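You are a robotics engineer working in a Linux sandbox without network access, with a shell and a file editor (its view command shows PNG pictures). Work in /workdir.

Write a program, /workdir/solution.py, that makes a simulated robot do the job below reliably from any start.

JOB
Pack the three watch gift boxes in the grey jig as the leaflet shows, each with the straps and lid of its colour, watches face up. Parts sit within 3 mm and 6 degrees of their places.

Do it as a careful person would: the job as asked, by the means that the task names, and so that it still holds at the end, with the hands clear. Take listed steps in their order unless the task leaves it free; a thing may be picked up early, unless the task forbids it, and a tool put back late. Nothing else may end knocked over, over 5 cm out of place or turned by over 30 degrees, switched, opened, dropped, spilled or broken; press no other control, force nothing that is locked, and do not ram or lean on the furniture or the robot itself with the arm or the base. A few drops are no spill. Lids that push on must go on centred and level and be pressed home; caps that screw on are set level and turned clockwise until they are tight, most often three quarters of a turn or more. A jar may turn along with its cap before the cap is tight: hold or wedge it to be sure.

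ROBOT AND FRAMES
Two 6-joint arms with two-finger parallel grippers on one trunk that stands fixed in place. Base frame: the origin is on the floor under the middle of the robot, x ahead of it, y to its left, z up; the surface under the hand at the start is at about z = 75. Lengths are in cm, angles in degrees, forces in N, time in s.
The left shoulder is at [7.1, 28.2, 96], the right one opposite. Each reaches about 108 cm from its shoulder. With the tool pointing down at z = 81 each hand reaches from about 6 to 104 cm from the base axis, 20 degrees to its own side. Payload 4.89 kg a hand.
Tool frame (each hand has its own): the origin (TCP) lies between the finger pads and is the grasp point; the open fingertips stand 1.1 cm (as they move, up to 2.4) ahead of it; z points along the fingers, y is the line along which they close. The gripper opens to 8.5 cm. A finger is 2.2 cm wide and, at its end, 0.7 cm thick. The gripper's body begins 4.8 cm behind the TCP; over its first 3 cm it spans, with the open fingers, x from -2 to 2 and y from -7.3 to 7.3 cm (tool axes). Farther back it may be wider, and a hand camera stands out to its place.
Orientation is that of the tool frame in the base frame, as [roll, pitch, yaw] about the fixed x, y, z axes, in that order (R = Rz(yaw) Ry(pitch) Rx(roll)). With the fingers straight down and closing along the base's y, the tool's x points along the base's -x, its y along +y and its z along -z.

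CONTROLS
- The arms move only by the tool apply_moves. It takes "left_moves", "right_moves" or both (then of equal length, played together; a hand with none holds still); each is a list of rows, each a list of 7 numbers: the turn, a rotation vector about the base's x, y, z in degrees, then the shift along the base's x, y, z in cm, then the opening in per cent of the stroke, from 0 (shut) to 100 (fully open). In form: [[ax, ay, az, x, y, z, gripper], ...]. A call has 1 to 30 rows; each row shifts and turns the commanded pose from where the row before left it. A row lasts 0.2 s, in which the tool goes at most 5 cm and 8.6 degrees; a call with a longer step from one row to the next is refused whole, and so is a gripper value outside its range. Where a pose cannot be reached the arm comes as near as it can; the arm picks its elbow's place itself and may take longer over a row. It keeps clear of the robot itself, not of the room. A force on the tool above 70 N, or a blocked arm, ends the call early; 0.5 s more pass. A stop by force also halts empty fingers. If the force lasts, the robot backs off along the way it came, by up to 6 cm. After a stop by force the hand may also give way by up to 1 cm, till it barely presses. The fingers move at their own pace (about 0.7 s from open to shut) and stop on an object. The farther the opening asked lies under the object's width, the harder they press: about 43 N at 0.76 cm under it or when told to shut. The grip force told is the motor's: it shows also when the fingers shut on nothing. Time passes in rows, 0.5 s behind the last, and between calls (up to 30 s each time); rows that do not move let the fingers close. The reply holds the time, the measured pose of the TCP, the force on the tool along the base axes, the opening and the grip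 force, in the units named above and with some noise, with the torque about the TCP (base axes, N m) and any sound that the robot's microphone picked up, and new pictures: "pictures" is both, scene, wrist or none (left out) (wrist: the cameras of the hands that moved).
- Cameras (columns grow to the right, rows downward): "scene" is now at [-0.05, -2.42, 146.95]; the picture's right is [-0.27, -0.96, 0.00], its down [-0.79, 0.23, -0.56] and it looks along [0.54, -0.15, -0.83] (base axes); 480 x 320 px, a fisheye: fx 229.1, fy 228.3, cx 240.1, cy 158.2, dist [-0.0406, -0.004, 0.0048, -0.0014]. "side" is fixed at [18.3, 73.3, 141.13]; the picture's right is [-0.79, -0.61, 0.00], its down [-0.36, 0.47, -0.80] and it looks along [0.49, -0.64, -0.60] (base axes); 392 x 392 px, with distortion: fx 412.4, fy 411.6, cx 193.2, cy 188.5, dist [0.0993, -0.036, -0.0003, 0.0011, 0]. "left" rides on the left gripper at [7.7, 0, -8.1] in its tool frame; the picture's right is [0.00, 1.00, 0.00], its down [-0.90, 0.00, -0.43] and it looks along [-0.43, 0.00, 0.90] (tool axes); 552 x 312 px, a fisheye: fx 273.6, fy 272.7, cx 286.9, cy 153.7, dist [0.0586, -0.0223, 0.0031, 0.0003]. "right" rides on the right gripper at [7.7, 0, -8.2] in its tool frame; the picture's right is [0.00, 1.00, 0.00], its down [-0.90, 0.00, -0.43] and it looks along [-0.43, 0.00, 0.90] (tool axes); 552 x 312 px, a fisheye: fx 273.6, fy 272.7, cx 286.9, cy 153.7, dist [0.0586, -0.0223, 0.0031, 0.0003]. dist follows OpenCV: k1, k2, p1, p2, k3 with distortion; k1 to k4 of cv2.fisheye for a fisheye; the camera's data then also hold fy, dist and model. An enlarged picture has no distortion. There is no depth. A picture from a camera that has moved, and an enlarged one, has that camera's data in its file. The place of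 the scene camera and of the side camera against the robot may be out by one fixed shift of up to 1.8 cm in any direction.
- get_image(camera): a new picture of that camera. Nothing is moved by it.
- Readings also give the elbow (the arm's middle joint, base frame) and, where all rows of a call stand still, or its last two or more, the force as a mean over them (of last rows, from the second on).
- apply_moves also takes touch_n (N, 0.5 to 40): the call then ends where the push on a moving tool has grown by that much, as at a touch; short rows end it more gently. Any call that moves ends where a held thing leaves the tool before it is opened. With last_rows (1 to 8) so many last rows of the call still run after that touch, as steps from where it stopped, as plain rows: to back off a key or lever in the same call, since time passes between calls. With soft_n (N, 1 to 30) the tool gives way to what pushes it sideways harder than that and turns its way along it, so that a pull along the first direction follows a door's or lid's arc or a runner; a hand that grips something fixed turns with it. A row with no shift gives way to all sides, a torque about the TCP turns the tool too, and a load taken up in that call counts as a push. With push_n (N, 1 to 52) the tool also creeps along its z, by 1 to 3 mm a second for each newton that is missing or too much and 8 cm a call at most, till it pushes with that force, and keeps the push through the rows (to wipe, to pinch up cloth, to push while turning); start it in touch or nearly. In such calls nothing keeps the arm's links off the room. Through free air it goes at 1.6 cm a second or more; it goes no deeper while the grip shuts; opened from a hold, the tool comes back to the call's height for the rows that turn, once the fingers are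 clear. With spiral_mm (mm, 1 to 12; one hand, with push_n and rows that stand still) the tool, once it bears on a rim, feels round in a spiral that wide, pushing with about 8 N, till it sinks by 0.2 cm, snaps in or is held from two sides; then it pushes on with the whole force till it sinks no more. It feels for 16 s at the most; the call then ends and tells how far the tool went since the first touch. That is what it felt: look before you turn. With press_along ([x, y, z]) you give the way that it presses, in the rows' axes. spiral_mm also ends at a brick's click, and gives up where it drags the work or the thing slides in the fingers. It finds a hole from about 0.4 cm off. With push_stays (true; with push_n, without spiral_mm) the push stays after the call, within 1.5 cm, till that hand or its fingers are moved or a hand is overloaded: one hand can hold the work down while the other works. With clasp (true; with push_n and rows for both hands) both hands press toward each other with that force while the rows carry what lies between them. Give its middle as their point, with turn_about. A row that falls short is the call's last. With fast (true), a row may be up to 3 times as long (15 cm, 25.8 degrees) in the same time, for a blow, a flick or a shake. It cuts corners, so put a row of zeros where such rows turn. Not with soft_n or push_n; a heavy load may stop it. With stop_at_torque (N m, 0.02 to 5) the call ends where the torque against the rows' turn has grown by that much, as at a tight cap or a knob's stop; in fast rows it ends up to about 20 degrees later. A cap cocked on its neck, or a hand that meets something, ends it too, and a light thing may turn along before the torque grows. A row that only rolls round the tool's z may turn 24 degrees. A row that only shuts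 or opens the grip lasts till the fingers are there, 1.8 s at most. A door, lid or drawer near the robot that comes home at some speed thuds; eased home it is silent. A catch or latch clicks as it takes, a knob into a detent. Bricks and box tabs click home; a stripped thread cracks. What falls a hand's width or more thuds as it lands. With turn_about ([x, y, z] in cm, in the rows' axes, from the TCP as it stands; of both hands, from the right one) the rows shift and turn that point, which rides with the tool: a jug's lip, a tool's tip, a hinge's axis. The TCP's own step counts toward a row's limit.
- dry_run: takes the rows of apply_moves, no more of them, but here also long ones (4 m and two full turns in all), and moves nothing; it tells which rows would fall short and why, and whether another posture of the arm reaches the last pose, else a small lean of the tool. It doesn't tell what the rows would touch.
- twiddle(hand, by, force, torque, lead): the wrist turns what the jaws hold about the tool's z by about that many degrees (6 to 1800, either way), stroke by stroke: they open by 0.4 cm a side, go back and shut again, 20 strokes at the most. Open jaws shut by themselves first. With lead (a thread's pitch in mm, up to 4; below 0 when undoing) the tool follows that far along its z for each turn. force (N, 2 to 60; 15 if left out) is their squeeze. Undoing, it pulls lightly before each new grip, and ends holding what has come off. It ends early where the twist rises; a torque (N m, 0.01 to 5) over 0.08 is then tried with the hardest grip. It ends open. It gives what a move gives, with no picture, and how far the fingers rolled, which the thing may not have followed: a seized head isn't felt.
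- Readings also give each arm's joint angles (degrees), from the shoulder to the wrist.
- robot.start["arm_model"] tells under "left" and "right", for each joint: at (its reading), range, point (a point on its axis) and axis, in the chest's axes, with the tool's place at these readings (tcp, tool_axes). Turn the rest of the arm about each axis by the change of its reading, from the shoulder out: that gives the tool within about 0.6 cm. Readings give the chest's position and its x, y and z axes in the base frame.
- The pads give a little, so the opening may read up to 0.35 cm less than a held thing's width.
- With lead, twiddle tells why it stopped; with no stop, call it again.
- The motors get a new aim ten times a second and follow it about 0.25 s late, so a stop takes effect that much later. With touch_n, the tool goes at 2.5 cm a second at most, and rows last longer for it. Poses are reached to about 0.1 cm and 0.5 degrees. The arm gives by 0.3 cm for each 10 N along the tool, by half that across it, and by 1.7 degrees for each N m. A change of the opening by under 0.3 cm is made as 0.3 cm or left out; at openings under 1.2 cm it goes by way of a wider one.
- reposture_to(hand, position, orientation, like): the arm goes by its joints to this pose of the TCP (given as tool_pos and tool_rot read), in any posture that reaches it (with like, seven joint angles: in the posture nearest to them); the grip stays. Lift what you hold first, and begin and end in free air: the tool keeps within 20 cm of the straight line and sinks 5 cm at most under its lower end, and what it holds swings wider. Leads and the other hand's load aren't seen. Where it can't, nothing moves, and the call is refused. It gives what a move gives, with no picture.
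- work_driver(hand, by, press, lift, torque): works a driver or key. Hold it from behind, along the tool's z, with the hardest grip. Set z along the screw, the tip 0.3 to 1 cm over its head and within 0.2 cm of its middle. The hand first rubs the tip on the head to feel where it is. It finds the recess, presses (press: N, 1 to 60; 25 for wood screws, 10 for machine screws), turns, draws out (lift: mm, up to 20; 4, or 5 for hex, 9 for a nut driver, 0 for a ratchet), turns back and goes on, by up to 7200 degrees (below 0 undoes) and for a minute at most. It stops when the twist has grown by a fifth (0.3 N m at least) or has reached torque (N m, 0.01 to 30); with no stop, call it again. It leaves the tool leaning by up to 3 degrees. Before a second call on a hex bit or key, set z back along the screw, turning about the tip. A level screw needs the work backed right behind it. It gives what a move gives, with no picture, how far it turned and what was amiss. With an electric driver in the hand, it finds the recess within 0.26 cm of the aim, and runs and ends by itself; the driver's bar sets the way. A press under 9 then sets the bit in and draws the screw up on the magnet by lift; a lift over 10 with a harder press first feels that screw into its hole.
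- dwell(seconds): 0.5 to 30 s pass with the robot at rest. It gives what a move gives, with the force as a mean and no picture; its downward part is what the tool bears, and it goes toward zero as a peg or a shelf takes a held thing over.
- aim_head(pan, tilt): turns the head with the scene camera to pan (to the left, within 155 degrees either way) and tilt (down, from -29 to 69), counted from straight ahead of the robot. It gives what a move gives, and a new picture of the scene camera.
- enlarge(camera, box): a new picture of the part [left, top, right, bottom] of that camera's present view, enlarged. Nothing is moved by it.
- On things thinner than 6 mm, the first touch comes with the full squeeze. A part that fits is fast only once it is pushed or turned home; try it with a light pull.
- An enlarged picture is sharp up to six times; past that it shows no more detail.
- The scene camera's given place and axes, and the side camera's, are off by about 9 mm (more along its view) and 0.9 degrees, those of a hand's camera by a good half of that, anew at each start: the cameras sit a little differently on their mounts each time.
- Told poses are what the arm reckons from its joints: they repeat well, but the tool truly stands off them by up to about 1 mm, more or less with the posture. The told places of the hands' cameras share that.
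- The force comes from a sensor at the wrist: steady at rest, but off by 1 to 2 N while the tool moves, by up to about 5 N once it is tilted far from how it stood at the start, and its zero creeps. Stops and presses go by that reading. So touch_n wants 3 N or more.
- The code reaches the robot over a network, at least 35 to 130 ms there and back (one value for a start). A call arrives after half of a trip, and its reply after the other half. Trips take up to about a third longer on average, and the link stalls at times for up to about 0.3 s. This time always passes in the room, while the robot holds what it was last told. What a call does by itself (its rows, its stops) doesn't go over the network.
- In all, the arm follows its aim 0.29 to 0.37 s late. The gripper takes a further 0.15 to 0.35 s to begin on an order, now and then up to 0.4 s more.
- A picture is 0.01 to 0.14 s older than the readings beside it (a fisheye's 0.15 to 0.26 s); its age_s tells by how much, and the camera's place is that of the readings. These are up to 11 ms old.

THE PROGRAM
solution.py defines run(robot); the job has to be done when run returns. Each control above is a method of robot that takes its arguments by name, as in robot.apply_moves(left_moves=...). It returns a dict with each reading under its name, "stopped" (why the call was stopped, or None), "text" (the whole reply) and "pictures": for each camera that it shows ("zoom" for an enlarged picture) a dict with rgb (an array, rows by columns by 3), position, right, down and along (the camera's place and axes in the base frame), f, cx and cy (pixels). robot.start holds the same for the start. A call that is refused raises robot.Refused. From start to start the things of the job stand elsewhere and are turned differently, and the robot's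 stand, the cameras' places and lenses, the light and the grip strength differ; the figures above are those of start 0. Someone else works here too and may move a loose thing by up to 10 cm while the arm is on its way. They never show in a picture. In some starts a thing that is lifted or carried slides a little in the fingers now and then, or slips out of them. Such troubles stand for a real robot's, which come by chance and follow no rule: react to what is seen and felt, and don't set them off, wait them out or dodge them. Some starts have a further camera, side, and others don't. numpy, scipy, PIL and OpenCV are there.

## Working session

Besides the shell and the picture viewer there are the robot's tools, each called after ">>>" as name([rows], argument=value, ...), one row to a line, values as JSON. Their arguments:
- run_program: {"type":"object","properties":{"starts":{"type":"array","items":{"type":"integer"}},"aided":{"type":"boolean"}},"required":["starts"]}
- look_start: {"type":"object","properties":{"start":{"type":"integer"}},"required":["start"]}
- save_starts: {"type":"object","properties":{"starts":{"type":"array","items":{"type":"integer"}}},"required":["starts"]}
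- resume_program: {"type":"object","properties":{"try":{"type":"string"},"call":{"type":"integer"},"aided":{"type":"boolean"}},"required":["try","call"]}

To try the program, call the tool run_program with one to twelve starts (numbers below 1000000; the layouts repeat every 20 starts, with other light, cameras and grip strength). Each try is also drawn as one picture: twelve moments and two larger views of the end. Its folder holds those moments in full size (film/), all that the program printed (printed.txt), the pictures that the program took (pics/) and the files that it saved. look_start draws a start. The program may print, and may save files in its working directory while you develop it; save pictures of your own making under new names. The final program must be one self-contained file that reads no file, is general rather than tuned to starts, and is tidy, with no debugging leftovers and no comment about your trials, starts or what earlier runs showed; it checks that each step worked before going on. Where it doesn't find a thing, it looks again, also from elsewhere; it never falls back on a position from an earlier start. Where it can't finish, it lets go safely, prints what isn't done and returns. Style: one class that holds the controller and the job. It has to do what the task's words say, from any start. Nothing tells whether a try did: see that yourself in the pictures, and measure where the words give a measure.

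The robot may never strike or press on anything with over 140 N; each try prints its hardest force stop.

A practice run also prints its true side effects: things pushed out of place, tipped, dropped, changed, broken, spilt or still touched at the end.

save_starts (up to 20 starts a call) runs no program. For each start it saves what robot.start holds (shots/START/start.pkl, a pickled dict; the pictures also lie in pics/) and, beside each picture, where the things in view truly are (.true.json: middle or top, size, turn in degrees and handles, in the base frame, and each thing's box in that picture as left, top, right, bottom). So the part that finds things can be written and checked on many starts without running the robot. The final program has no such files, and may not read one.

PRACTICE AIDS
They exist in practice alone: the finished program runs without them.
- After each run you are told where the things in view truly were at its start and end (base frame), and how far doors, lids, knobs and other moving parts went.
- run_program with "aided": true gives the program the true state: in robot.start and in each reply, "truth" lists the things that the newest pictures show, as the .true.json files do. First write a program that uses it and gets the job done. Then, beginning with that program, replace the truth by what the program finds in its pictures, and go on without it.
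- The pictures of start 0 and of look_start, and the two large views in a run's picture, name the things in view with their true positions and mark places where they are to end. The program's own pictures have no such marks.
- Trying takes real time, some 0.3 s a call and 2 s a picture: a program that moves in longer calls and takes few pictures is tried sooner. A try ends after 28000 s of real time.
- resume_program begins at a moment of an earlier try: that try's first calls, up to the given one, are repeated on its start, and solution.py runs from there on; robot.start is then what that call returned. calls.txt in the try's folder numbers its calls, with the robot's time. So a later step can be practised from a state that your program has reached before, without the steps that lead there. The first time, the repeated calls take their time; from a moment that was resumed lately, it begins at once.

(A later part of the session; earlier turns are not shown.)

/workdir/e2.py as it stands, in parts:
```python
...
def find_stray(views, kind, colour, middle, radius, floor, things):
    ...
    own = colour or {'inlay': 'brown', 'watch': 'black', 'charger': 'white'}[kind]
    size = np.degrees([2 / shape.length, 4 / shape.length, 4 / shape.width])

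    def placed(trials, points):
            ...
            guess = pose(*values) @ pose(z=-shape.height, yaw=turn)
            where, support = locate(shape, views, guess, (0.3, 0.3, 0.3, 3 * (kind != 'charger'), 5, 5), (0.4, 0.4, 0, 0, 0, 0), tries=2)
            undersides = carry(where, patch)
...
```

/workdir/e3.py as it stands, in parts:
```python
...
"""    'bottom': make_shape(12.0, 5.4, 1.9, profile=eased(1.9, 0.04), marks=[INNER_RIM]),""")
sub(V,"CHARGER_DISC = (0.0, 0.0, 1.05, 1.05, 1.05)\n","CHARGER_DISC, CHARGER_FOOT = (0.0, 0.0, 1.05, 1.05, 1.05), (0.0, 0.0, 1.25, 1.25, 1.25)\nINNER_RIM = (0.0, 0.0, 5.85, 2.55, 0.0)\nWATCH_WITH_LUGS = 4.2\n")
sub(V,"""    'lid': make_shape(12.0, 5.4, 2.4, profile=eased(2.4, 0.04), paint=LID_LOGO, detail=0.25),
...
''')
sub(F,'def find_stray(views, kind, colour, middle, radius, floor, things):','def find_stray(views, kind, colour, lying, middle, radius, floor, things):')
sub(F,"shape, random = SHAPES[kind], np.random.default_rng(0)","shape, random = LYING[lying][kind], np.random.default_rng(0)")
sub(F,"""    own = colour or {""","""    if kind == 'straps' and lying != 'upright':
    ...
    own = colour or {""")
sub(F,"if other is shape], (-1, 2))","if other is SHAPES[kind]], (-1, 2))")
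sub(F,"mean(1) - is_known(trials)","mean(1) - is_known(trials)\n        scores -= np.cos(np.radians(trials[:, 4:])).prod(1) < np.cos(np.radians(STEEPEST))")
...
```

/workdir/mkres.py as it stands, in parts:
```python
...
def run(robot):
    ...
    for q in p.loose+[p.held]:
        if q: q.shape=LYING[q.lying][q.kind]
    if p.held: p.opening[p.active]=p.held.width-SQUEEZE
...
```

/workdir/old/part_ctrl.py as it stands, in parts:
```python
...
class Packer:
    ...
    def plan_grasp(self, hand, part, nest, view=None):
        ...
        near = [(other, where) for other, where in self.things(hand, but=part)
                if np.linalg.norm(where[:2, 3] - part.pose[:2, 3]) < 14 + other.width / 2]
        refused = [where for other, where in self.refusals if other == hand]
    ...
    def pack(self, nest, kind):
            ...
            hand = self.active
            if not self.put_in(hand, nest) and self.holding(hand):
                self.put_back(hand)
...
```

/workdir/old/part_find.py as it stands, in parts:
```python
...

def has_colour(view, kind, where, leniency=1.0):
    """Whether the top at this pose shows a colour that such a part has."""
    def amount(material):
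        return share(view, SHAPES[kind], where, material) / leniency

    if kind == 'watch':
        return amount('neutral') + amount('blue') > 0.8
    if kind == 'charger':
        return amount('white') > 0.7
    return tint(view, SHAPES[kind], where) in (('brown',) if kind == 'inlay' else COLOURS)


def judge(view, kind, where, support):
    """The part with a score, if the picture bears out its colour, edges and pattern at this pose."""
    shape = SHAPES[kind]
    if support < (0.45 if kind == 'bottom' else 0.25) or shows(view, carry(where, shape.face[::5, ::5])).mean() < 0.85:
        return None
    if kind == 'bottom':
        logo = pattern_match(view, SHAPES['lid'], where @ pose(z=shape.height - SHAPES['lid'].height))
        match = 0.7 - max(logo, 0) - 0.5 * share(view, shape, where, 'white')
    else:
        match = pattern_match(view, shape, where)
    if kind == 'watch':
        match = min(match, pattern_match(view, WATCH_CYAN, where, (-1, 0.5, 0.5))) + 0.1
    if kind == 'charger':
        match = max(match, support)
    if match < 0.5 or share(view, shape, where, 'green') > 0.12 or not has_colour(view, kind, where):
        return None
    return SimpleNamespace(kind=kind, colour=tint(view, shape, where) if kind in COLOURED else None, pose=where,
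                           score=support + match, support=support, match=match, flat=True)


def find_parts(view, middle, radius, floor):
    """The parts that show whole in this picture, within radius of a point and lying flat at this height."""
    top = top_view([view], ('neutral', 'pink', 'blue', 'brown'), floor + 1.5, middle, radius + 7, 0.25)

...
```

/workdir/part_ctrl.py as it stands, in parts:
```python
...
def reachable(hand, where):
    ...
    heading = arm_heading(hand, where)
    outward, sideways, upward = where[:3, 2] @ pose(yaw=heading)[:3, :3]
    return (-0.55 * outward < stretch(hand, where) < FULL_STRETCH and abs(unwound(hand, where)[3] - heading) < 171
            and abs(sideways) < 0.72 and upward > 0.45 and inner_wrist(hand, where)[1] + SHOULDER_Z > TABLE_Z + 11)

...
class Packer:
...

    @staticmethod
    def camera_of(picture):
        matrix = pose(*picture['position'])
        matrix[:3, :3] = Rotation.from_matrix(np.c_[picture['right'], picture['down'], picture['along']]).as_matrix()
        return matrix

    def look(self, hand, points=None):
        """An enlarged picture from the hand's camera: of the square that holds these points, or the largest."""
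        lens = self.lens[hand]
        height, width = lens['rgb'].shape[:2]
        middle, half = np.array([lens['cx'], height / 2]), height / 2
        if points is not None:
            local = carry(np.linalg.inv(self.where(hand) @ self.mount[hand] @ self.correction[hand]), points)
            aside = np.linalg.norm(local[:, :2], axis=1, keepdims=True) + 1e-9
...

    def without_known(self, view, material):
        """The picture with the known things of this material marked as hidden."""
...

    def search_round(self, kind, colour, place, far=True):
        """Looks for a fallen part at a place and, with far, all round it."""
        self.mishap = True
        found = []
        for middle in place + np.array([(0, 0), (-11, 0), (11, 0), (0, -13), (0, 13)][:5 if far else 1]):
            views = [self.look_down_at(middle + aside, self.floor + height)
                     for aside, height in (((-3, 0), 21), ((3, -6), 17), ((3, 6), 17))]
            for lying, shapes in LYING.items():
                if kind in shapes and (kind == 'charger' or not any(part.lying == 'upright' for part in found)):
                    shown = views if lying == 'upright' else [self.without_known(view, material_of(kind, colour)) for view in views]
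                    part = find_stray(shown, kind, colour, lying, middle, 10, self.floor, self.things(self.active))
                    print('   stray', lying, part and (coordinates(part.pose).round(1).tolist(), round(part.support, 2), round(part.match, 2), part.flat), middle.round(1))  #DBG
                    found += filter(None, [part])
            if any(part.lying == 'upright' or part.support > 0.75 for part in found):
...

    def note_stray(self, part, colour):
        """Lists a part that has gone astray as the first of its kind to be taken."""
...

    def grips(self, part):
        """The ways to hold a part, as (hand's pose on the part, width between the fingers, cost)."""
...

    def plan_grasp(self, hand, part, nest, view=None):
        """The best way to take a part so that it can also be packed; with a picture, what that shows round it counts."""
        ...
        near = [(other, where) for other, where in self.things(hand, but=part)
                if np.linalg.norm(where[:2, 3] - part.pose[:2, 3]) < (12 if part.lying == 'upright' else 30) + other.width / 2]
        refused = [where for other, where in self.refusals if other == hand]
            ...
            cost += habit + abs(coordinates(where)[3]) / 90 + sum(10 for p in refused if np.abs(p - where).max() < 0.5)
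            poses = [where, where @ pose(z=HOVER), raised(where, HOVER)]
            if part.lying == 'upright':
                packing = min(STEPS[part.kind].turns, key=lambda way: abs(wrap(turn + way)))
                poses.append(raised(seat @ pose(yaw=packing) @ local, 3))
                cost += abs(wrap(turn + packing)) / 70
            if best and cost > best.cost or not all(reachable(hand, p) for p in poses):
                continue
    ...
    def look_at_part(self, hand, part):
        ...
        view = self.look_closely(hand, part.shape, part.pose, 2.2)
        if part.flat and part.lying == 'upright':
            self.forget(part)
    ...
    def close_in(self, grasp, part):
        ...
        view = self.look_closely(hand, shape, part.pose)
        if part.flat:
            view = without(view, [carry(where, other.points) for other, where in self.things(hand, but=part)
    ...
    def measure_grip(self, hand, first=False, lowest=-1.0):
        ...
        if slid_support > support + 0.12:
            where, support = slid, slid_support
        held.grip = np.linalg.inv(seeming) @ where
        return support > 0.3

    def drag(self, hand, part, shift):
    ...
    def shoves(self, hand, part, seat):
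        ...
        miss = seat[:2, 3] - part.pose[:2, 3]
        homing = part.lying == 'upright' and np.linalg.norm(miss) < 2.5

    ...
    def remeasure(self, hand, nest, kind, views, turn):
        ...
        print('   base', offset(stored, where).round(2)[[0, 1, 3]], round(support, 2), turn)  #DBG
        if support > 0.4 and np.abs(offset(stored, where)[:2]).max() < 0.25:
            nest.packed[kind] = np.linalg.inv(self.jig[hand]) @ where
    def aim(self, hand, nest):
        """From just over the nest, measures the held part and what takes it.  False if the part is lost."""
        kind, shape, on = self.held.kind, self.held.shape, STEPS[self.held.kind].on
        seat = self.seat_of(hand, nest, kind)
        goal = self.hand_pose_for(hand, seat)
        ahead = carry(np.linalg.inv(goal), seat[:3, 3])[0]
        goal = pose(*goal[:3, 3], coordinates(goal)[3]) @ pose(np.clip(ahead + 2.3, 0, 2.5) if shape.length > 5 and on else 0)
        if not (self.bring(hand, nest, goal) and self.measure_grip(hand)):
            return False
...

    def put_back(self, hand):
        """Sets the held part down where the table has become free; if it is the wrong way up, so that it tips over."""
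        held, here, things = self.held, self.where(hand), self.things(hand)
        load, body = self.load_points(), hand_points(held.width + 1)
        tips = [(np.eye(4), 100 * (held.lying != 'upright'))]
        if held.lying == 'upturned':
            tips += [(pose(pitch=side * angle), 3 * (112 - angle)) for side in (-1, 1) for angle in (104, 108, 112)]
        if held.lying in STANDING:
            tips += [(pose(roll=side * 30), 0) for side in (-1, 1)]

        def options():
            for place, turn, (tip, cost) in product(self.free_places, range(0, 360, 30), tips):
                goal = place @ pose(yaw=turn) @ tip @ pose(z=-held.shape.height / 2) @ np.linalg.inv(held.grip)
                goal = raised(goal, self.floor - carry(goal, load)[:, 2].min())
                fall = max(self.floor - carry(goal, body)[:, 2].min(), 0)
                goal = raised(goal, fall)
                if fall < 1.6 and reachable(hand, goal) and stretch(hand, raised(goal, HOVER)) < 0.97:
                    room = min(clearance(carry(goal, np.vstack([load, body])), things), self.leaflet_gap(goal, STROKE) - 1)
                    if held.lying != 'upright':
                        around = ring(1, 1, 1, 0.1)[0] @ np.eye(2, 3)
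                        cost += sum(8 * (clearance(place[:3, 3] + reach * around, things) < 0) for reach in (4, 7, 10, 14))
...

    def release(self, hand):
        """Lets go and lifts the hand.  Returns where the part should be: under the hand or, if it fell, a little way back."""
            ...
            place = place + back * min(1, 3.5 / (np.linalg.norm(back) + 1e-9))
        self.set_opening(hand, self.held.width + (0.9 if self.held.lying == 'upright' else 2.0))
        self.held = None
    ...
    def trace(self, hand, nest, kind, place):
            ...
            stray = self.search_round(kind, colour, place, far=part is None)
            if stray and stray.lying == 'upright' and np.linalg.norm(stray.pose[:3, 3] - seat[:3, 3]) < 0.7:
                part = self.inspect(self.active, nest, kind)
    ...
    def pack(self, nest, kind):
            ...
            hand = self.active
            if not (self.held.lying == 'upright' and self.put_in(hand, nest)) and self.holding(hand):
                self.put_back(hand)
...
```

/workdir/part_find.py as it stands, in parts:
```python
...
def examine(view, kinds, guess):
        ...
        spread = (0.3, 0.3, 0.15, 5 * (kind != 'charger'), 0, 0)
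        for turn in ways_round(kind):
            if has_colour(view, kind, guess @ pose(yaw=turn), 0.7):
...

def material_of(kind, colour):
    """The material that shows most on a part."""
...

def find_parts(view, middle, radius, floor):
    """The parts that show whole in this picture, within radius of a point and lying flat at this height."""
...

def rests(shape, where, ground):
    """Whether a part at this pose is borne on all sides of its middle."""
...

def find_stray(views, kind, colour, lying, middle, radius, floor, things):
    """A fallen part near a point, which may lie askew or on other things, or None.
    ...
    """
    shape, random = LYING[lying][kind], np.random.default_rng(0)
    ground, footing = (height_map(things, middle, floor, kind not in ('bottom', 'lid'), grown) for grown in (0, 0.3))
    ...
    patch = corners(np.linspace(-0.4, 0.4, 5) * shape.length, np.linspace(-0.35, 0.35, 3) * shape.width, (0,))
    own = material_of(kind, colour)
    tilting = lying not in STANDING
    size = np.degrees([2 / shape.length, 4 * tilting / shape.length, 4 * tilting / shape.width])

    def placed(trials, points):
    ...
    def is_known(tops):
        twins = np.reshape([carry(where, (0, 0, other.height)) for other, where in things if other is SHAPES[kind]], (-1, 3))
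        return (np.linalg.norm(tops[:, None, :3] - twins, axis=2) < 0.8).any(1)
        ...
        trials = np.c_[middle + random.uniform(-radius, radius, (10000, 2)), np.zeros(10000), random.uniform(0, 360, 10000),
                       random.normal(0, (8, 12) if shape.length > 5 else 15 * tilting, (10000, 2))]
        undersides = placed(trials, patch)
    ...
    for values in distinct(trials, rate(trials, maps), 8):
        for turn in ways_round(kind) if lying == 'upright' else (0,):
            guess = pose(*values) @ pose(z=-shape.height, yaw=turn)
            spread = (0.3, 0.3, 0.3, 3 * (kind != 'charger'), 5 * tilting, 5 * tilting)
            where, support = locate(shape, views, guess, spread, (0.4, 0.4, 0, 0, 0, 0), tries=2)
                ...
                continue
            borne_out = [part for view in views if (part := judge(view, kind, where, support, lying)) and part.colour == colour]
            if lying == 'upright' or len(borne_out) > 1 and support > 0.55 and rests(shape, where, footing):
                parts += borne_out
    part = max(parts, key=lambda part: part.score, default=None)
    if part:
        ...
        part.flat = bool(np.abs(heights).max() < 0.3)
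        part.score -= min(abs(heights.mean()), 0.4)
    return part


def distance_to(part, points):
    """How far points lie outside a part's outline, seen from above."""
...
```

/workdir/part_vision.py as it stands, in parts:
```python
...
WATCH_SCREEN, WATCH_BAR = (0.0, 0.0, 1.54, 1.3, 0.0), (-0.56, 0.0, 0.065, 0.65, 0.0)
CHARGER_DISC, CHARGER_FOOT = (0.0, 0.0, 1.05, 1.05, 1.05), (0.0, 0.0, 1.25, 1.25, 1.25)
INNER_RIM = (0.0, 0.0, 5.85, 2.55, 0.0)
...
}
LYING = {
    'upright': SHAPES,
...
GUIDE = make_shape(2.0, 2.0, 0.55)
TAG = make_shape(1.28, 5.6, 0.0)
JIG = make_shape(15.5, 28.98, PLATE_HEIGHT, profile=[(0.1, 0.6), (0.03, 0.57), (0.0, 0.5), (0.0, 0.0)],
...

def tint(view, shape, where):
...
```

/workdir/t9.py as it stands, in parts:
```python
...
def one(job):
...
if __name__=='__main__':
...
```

```bash
cd /workdir && export OMP_NUM_THREADS=1 && grep -n -m1 "inlay black" -B16 -A42 runs/026_start318/log.txt | sed -E 's/ +/ /g; s/ or \[.*//; s/\[ /[/g; s/ 0\./ ./g; s/-0\./-./g' | cut -c1-130
```

```text
61-straps blue 310.5
62- [v57] seen right [51.67 -38.4 74.96 27.08] .91 .93 grasp [0. . .] 5.6 -.5
63- [v58] grip 4.44 7.7 [0.3, -.4, .3] bias -.02
64- [v59] first [0.04 -.05 -.01 -.07 -.72 -.01] .89
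65- route [[-11.0, -10.0]]
66- [v60] held [0. . -.01 -.01 -.06 -. ] .89
67- [v61] base [-.15 -. .01] .93 .3
68- down [-. .06 1.53 .07 -.07 -.21] short 1.55 False [0.1, -.4, -.1] 8.1
69- [v62] held [-. -. .01 .01 .06 -. ] .9
70- [v63] level [-.01 .05 .01 -.09 -.16 .41] .94 free [-.01 .05 .01 -.09 -.16 .48] .94
71- inspect [-.01 .05 .01 -.09 -.16 .41] .94 .89
72- base [0.19 .02 -.04] .78 1.0
73- nudge
74- [v64] level [-.13 -.02 -. .01 -.19 .23] .95 free [-.13 -.02 -.01 . -.23 .39] .95
75- inspect [-.13 -.02 -. .01 -.19 .23] .95 .89
76- base [0.01 -.05 .07] .84 1.0
77:inlay black 349.9
78- [v65] seen right [74.62 -36.96 74.96 -8.22] .94 .95 grasp [0. -. .] 6.0 -.7
79- [v66] grip 4.83 8.5 [0.2, .2, .8] bias .0
80- [v67] first [0.01 -.04 .02 -.05 -.23 -.03] .78
81- route [[9.0, -17.0], [9.0, 9.0]]
82- [v68] held [0.02 . -.01 -.03 -.07 -. ] .75
83- [v69] base [-.15 -. .03] .96 .3
84- down [-.06 .07 .53 .2 .2 .07] short 0 True [0.6, .0, 1.0] 8.6
85- route []
86- [v70] held [-. . -. -.05 .64 -. ] .76
87- [v71] base [-.15 .03 .12] .92 .3
88- down [0.04 .02 .28 .04 .34 -.13] short 0 True [0.3, .1, 1.3] 8.4
89- [v72] held [-.05 . .01 -.06 2.78 . ] .81
90- nudge: tipped .62
91- route []
92- [v73] held [-.02 -. .02 .01 .13 . ] .77
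93- [v74] base [0.35 -. -.19] .79 .3
94- down [0.08 .03 .56 -.01 .05 -.23] short 0 True [0.5, -.1, 1.0] 8.1
95- route []
96- [v75] held [-.02 -. .01 -.03 .59 . ] .76
97- [v76] base [0.37 -.01 -.13] .79 .3
98- down [0.01 -.02 .52 -.04 .15 .17] short 0 True [0.4, -.1, .1] 8.1
99- route []
100- [v77] held [-.02 . .01 .02 1.4 -. ] .74
101- [v78] base [0.34 . -.4 ] .83 .3
102- down [0.1 . .25 -.03 -.16 -.13] short 0 True [1.3, .1, .6] 8.5
103- [v79] held [-.04 . .02 -.04 2.94 . ] .8
104- nudge: tipped .56
105- route []
106- [v80] held [-.03 -. .02 .01 .14 . ] .77
107- [v81] base [0.32 .01 -.02] .8 .3
108- down [0.11 .02 .27 -.05 .13 -.13] short .09 True [0.9, -.4, 1.1] 8.4
109- [v82] held [-.08 -.02 -.05 .47 1.64 . ] .44 SLID [-.05 . .03 -.05 3.19 .03] .83 8.4
110- nudge: tipped .65
111- route []
112- [v83] held [-.02 -. .01 .01 .03 -. ] .77
113- [v84] base [0.31 . -.09] .8 .3
114- down [0.15 .01 .45 -.1 .05 -.21] short .19 True [0.3, -.2, -.3] 8.5
115- route []
116- [v85] held [-.02 . .01 . 1.05 -. ] .79
117- [v86] base [0.3 -. -. ] .86 .3
118- down [0.2 .02 .51 .01 .2 .01] short .22 True [0.1, -.4, .4] 8.3
119- route []
```

```bash
cd /workdir && export OMP_NUM_THREADS=1 && python3 - <<'E'
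from rv import *
r=Run('026_start318')
ims=[]
for n in (69,74):
    v=r.view(n); p=r.packer(n); nest=p.nests[0]; im=show(v,.55)
    draw(im,v,SHAPES['bottom'],p.jig[v.name]@nest.packed['bottom']); ims.append(im)
    print(n,v.name,offset(nest.place,nest.packed['bottom']),[(t['name'],t['centre'],t['yaw']) for t in r.rec[n]['truth'] or [] if 'black' in t['name']], coordinates(p.jig[v.name]))
for n in range(25,66):
    p=r.packer(n)
    s=' '.join(str(offset(q.place,q.packed['bottom'])[[0,1,3]]) for q in p.nests if 'bottom' in q.packed)
    if s!=globals().get('last'): print(n,p.active,s)
    last=s
cv2.imwrite('v.png',np.hstack(ims))
E
```

```text
69 right [-0.07 -0.01 -0.   -0.08  0.    0.  ] [('black box bottom', [67.5, -0.5, 76.5], 90.0), ('black strap pack', [67.5, -0.5, 76.3], -90.0), ('black box lid', [81.4, 40.8, 76.2], -174.0)] [ 67.54 -10.02  74.98   0.05   0.     0.  ]
74 right [-0.37  0.02 -0.    0.07  0.    0.  ] [('black box bottom', [67.5, -0.5, 76.5], 90.0), ('black strap pack', [67.5, -0.5, 76.3], -90.0), ('black box lid', [81.4, 40.8, 76.2], -174.0)] [ 67.54 -10.02  74.98   0.05   0.     0.  ]
25 left 
31 left [ 0.02 -0.03 -0.06]
37 left [ 0.02 -0.03 -0.06] [-0.02 -0.03  0.07]
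43 right [ 0.02 -0.03 -0.06] [-0.02 -0.03  0.07] [-0.02 -0.01 -0.03]
50 right [-0.07 -0.01 -0.08] [-0.02 -0.03  0.07] [-0.02 -0.01 -0.03]
55 right [-0.07 -0.01 -0.08] [-0.17  0.01 -0.02] [-0.02 -0.01 -0.03]
57 right [-0.07 -0.01 -0.08] [-0.05  0.02  0.08] [-0.02 -0.01 -0.03]
62 right [-0.07 -0.01 -0.08] [-0.05  0.02  0.08] [-0.17 -0.02 -0.02]
64 right [-0.07 -0.01 -0.08] [-0.05  0.02  0.08] [ 0.02  0.   -0.06]
65 right [-0.07 -0.01 -0.08] [-0.05  0.02  0.08] [ 0.03 -0.05  0.01]
```

View /workdir/v.png

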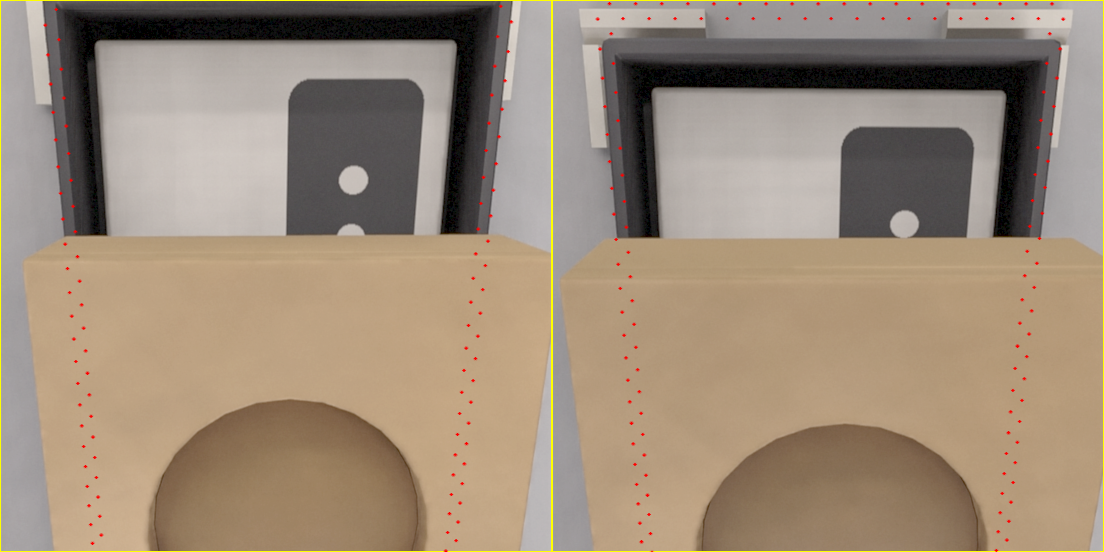

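```bash
cd /workdir && for d in runs/026*; do echo == $d; grep -E "DROP flip|put back at|stray .* \(|^(watch|charger) " $d/log.txt | sed -E 's/ +/ /g; s/\[v[0-9]+\]//g' | awk '/DROP/{f=1;printf "\n%s:", last} /^(watch|charger)/{last=$1" "$2; f=0} f&&!/DROP/{printf "%s;", $0}' | cut -c1-230; echo; done
```

```text
== runs/026_start316

watch black: put back at [ 56.5 -29. 79.1 87.7 -48. 0.1] 0.9 39;    stray upright ([56.5, -22.7, 75.0, 82.7, 0.4, -7.1], 0.72, 1.01, True) [ 56. -24.6];
watch pink: put back at [ 56.4 53.4 77.2 -18.7 62.2 -0.1] 0 110;    stray upright ([54.7, 54.1, 75.0, -108.9, 0.0, 1.1], 0.62, 1.0, True) [54.6 54.2];
watch blue: put back at [ 56.6 -26.9 77.5 -91.6 -0.3 0.1] 0 106;    stray upright ([56.7, -27.0, 75.1, -1.9, -1.0, 0.7], 0.73, 1.01, True) [ 56.7 -26.8];
charger black: put back at [ 56.5 53. 77. -33.1 62. 0.6] 0.0 112;    stray upright ([54.8, 54.0, 75.0, -26.7, -1.2, 0.7], 0.85, 0.96, True) [54.7 54.1];
charger pink:    stray upright ([53.0, 2.6, 75.0, -110.1, 0.5, 2.1], 0.84, 0.97, True) [53.2 2.5];
charger blue: put back at [ 52.4 54.9 78.7 -19.1 -45.9 0.3] 0.7 25;    stray upright ([56.4, 53.4, 74.9, 63.9, -0.7, -1.2], 0.84, 0.96, True) [55. 54.];

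== runs/026_start318

watch black: put back at [ 65.6 -45.3 77.6 -65.1 0.3 -0.2] 0 113;    stray upright ([65.7, -45.3, 74.9, -65.2, -1.0, -1.0], 0.72, 1.02, True) [ 65.6 -45.3];
watch pink:    stray upright ([52.8, -6.1, 75.0, 54.9, -1.1, -4.4], 0.66, 1.0, True) [52.8 -6. ];
watch blue: put back at [ 53. -36.4 79.5 -122.9 -50. 0.2] 1.4 22; stray upturned ([52.8, -36.9, 75.1, -123.1, 0.8, 5.3], 0.8, 0.7, True) [ 51.3 -38.9];

== runs/026_start319

watch black:
watch blue: put back at [ 71.4 -54.4 79.6 101.9 -50.2 1.1] 1.4 38;
charger black: put back at [ 45.5 4.5 78.7 8.3 -46.1 -0.2] 0.9 34;    stray upright ([49.8, 5.3, 75.0, -104.8, -1.2, 6.8], 0.62, 0.94, True) [48.2 4.9];
charger blue: put back at [ 70.9 -52.1 77.4 11.8 0. 0.2] 0 122;
```

```bash
cd /workdir && export OMP_NUM_THREADS=1 && mkdir -p old/v027 && cp part_*.py old/v027/ && python3 - <<'E'
from ed import *
# ---- vision
between(V,"LYING = {","GUIDE = ","BLANK_STRAPS = make_shape(11.0, 4.5, 1.0)\n")
sub(V,"TAG = make_shape(1.28, 5.6, 0.0)\n","")
sub(V,"CHARGER_DISC, CHARGER_FOOT = (0.0, 0.0, 1.05, 1.05, 1.05), (0.0, 0.0, 1.25, 1.25, 1.25)","CHARGER_DISC = (0.0, 0.0, 1.05, 1.05, 1.05)")
sub(V,'''def tint(view''','''def bleached(view, shape, where):
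    """Whether bright light has all but wiped out the print on a top."""
    return (sample(view.smooth, project(view, carry(where, shape.face[::3, ::3])))[..., 1] > 235).mean() > 0.8


def tint(view''')
# ---- find
between(F,"def material_of","def find_parts",'''def has_colour(view, kind, where, leniency=1.0):
    """Whether the top at this pose shows a colour that such a part has."""
    def amount(material):
        return share(view, SHAPES[kind], where, material) / leniency

    if kind == 'watch':
        return amount('neutral') + amount('blue') > 0.8
    if kind == 'charger':
        return amount('white') > 0.7
    return tint(view, SHAPES[kind], where) in (('brown',) if kind == 'inlay' else COLOURS)


def judge(view, kind, where, support):
    """The part with a score, if the picture bears out its colour, edges and pattern at this pose."""
    shape = SHAPES[kind]
    if support < (0.45 if kind == 'bottom' else 0.25) or shows(view, carry(where, shape.face[::5, ::5])).mean() < 0.85:
        return None
    if kind == 'bottom':
        logo = pattern_match(view, SHAPES['lid'], where @ pose(z=shape.height - SHAPES['lid'].height))
        match = 0.7 - max(logo, 0) - 0.5 * share(view, shape, where, 'white')
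    else:
        match = pattern_match(view, shape, where)
    if kind == 'watch':
        match = min(match, pattern_match(view, WATCH_CYAN, where, (-1, 0.5, 0.5))) + 0.1
    if kind == 'charger':
        match = max(match, support)
    if kind == 'straps' and bleached(view, shape, where) and locate(BLANK_STRAPS, [view], where, (0.1,) * 6)[1] > 0.65:
        match = 0.6 + 0.4 * match
    if match < 0.5 or share(view, shape, where, 'green') > 0.12 or not has_colour(view, kind, where):
        return None
    return SimpleNamespace(kind=kind, colour=tint(view, shape, where) if kind in COLOURED else None, shape=shape,
                           pose=where, score=support + match, support=support, match=match, flat=True)


''')
between(F,"def rests(","def find_stray","")
sub(F,"def find_stray(views, kind, colour, lying, middle","def find_stray(views, kind, colour, middle")
sub(F,"shape, random = LYING[lying][kind], np.random","shape, random = SHAPES[kind], np.random")
sub(F,"own = material_of(kind, colour)","own = {'inlay': 'brown', 'watch': 'black', 'charger': 'white'}.get(kind, colour)")
sub(F,"""    tilting = lying not in STANDING
    size = np.degrees([2 / shape.length, 4 * tilting / shape.length, 4 * tilting / shape.width])
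""","""    size = np.degrees([2 / shape.length, 4 / shape.length, 4 / shape.width])
""")
sub(F,"15 * tilting,","15,")
sub(F,"for turn in ways_round(kind) if lying == 'upright' else (0,):","for turn in ways_round(kind):")
sub(F,"3 * (kind != 'charger'), 5 * tilting, 5 * tilting)","3 * (kind != 'charger'), 5, 5)")
between(F,"            borne_out = [part","    part = max(parts","            parts += [part for view in views if (part := judge(view, kind, where, support)) and part.colour == colour]\n")
sub(F,"other is SHAPES[kind]]","other is shape]")
# ---- controller
sub(C,"and abs(sideways) < 0.72 and upward > 0.45 and inner_wrist","and upward > np.cos(np.radians(STEEPEST)) and inner_wrist")
sub(C,"    outward, sideways, upward = where","    outward, _, upward = where")
between(C,"    def without_known(","    def note_stray(",'''    def search_round(self, kind, colour, place, far=True):
        """Looks for a fallen part at a place and, with far, all round it."""
        self.mishap = True
        for middle in place + np.array([(0, 0), (-11, 0), (11, 0), (0, -13), (0, 13)][:5 if far else 1]):
            views = [self.look_down_at(middle + aside, self.floor + height)
                     for aside, height in (((-3, 0), 21), ((3, -6), 17), ((3, 6), 17))]
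            part = find_stray(views, kind, colour, middle, 10, self.floor, self.things(self.active))
            print('   stray upright', part and (coordinates(part.pose).round(1).tolist(), round(part.support, 2), round(part.match, 2), part.flat), middle.round(1))  #DBG
            if part:
                return part
        return None

''')
sub(F,"""        part.score -= min(abs(heights.mean()), 0.4)
""","""        part.score -= min(abs(heights.mean()), 0.4)
        if part.flat:
            x, y, _, yaw, _, _ = coordinates(part.pose)
            part.pose = pose(x, y, floor, yaw)
""")
between(C,"    def grips(self","    def plan_grasp",'''    @staticmethod
    def grips(part):
        """The ways to hold a part, as (hand's pose on the part, width between the fingers, cost)."""
        shape, full_depth = part.shape, STEPS[part.kind].depth
        for turn, shift, lean, depth in product(range(0, 360, {'charger': 15, 'watch': 90}.get(part.kind, 180)),
                                                range(-4, 5) if shape.length > 5 else (0,), range(-24, 25, 6),
                                                (full_depth, 0.55 * full_depth)):
            width = WATCH_WITH_LUGS if turn % 180 and part.kind == 'watch' else shape.width
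            lift = PAD_HALF_WIDTH * abs(np.sin(np.radians(lean)))
            local = pose(z=shape.height - depth + lift, yaw=turn) @ pose(shift, pitch=lean) @ pose(z=tip_reach(width))
            yield local, width, 0.8 * abs(shift) + 0.3 * abs(lean) + 6 * (depth < full_depth) + 3 * (width != shape.width)

''')
sub(C,"< (12 if part.lying == 'upright' else 30) + other.width / 2]","< 14 + other.width / 2]")
between(C,"            poses = [where, where @ pose(z=HOVER), raised(where, HOVER)]","            if best and cost",'''            packing = min(STEPS[part.kind].turns, key=lambda way: abs(wrap(turn + way)))
            cost += abs(wrap(turn + packing)) / 70
            poses = [where, where @ pose(z=HOVER), raised(where, HOVER), raised(seat @ pose(yaw=packing) @ local, 3)]
''')
sub(C,"        if part.flat and part.lying == 'upright':","        if part.flat:")
sub(C,"homing = part.lying == 'upright' and np.linalg","homing = np.linalg")
between(C,"    def put_back(","    def release(",'''    def put_back(self, hand):
        """Sets the held part down where the table has become free."""
        here, things = self.where(hand), self.things(hand)
        outline = np.vstack([self.load_points(), hand_points(self.held.width + 1)])

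        def cost(goal):
            room = min(clearance(carry(goal, outline), things), self.leaflet_gap(goal, STROKE) - 1)
            change = unwound(hand, goal) - unwound(hand, here)
            return 200 * max(0.8 - room, 0) + 0.2 * np.linalg.norm(change[:2]) + 0.03 * abs(change[3])

        goals = [place @ pose(yaw=turn) @ np.linalg.inv(self.held.grip) for place in self.free_places for turn in range(0, 360, 30)]
        goals = [goal for goal in goals if reachable(hand, goal) and stretch(hand, raised(goal, HOVER)) < 0.97]
        if goals:
            print('   put back at', coordinates(min(goals, key=cost)).round(1))  #DBG
            self.travel(hand, raised(min(goals, key=cost), 2.5))
        if self.holding(hand):
            height = carry(self.where(hand), outline)[:, 2].min() - self.floor
            self.move(hand, [raised(self.where(hand), -height - 1.0)], speed=0.2, touch_n=TOUCH)

''')
sub(C,"self.held.width + (0.9 if self.held.lying == 'upright' else 2.0))","self.held.width + 0.9)")
sub(C,"if stray and stray.lying == 'upright' and np","if stray and np")
sub(C,"if not (self.held.lying == 'upright' and self.put_in(hand, nest)) and self.holding(hand):","if not self.put_in(hand, nest) and self.holding(hand):")
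# the near end of the box under the camera
between(C,"        ahead = carry(np.linalg.inv(goal), seat[:3, 3])[0]","        if not (self.bring(",'''        end = carry(np.linalg.inv(goal), seat[:3, 3])[0] - SHAPES[on].length / 2 if on and shape.length > 5 else -np.inf
        camera = (self.mount[hand] @ self.correction[hand])[0, 3]
        goal = pose(*goal[:3, 3], coordinates(goal)[3]) @ pose(np.clip(end - camera, 0, 2.5))
''')
sub(C,'''        """From just over the nest, measures the held part and what takes it.  False if the part is lost."""
''','''        """From just over the nest, measures the held part and what takes it.  False if the part is lost.

        A long part is held a little beyond its place, so that the camera looks straight down on the end of the box.
        """
''')
sub(C,"if support > 0.4 and np.abs(offset(stored, where)[:2]).max() < 0.25:","if support > 0.4 and np.abs(offset(self.seat_of(hand, nest, kind), where)[:2]).max() < 0.2:")
# straps seen the wrong way round
sub(C,'''            where, support = slid, slid_support
''','''            where, support = slid, slid_support
        if first and held.kind == 'straps':
            where = max(where, where @ pose(yaw=180), key=lambda way: pattern_match(view, shape, way) + 0.2 * (way is where))
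''')
E
sed -i "s/if p: p.lying=getattr(p,'lying','upright'); p.shape=LYING.*/if p: p.shape=SHAPES[p.kind]/" rv.py; sed -i 's/LYING\[q.lying\]/SHAPES/' mkres.py
python3 - <<'E'
s=open('/workdir/t9.py').read()
a=s.index("    for lying,shapes in"); b=s.index("    return '%s v%d")
s=s[:a]+'''    q=find_stray(views,kind,colour,middle,10,p.floor,p.things(views[0].name))
    if q:
        c=carry(q.pose,(0,0,q.shape.height/2)); t=min(T,key=lambda t:np.linalg.norm(c-t['centre']),default=None)
        out.append('d%.1f tilt%s s%.2f/%.2f'%(np.linalg.norm(c-t['centre']) if t else 99,t and t['tilt'],q.support,q.score))
'''+s[b:]
open('/workdir/t9.py','w').write(s)
E
grep -n -E "lying|LYING|STANDING" part_*.py; python3 build.py dbg && python3 - <<'E'
from rv import *
r=Run('026_start319')
for n in (8,9,53,54,55,62,63,64,65):
    v=r.view(n); p=r.packer(n)
    print(n,[(q.kind,q.colour,coordinates(q.pose)[[0,1,3]].round(1),round(q.support,2),round(q.match,2)) for q in find_parts(v,carry(v.hand,(4,0,0)),30,p.floor) if q.kind not in('inlay','watch') and q.colour!='blue'])
q=find_stray([r.view(n) for n in (53,54,55)],'straps','pink',np.array([73.2,-37.3]),10,p.floor,r.packer(53).things('right')); print(q and (coordinates(q.pose),q.score))
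for n in (52,59):
    r=Run('026_start319' if n==52 else '026_start318'); v=r.view(n); h=r.packer(n).held; w=v.hand@pose(*h.bias)@h.grip
    print(pattern_match(v,h.shape,w),pattern_match(v,h.shape,w@pose(yaw=180)), (h.shape.inside&shows(v,carry(w,h.shape.face))).sum()/h.shape.inside.sum())
E
```

```text
part_find.py:162:    """The parts that show whole in this picture, within radius of a point and lying flat at this height."""
8 [('straps', 'pink', array([ 70.8, -52.1,  11.9]), 0.42, 0.61)]
9 [('straps', 'pink', array([  70.9,  -52.1, -168.1]), 0.67, 0.87)]
53 [('straps', 'pink', array([ 73.4, -36.7, -97.4]), 0.38, 0.61)]
54 [('straps', 'pink', array([ 73.5, -36.7, -97.3]), 0.46, 0.6)]
55 [('straps', 'pink', array([ 73.5, -36.7, -97.3]), 0.47, 0.6)]
62 [('straps', 'pink', array([ 73.5, -36.7,  82.6]), 0.42, 0.6)]
63 []
64 [('straps', 'pink', array([ 73.5, -36.7,  82.6]), 0.45, 0.6)]
65 [('straps', 'pink', array([ 73.4, -36.6,  82.6]), 0.36, 0.6)]
(array([ 73.51, -36.68,  74.98, -97.33,   0.  ,   0.  ]), np.float64(1.0241241244868986))
0.8665084838867188 0.595349133014679 0.9875595238095238
0.8707975745201111 0.5650076866149902 0.9847023809523809
```

```bash
cd /workdir && export OMP_NUM_THREADS=1 && python3 - <<'E'
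from ed import *
between(C,"        if first and held.kind == 'straps':","        held.grip = np.linalg.inv(seeming)",'''        turned = where @ pose(yaw=180)
        if first and held.kind == 'straps' and pattern_match(view, shape, turned) > pattern_match(view, shape, where) + 0.1:
            print('   nudge: other way round')  #DBG
            where = turned
''')
E
python3 build.py dbg && python3 -m pyflakes solution.py 2>&1 | head; du -sh runs; df -h /workdir | tail -1
```

```text
python3.13: No module named pyflakes
3.3G	runs
/dev/vda        252G  4.8G   77G   6% /
```

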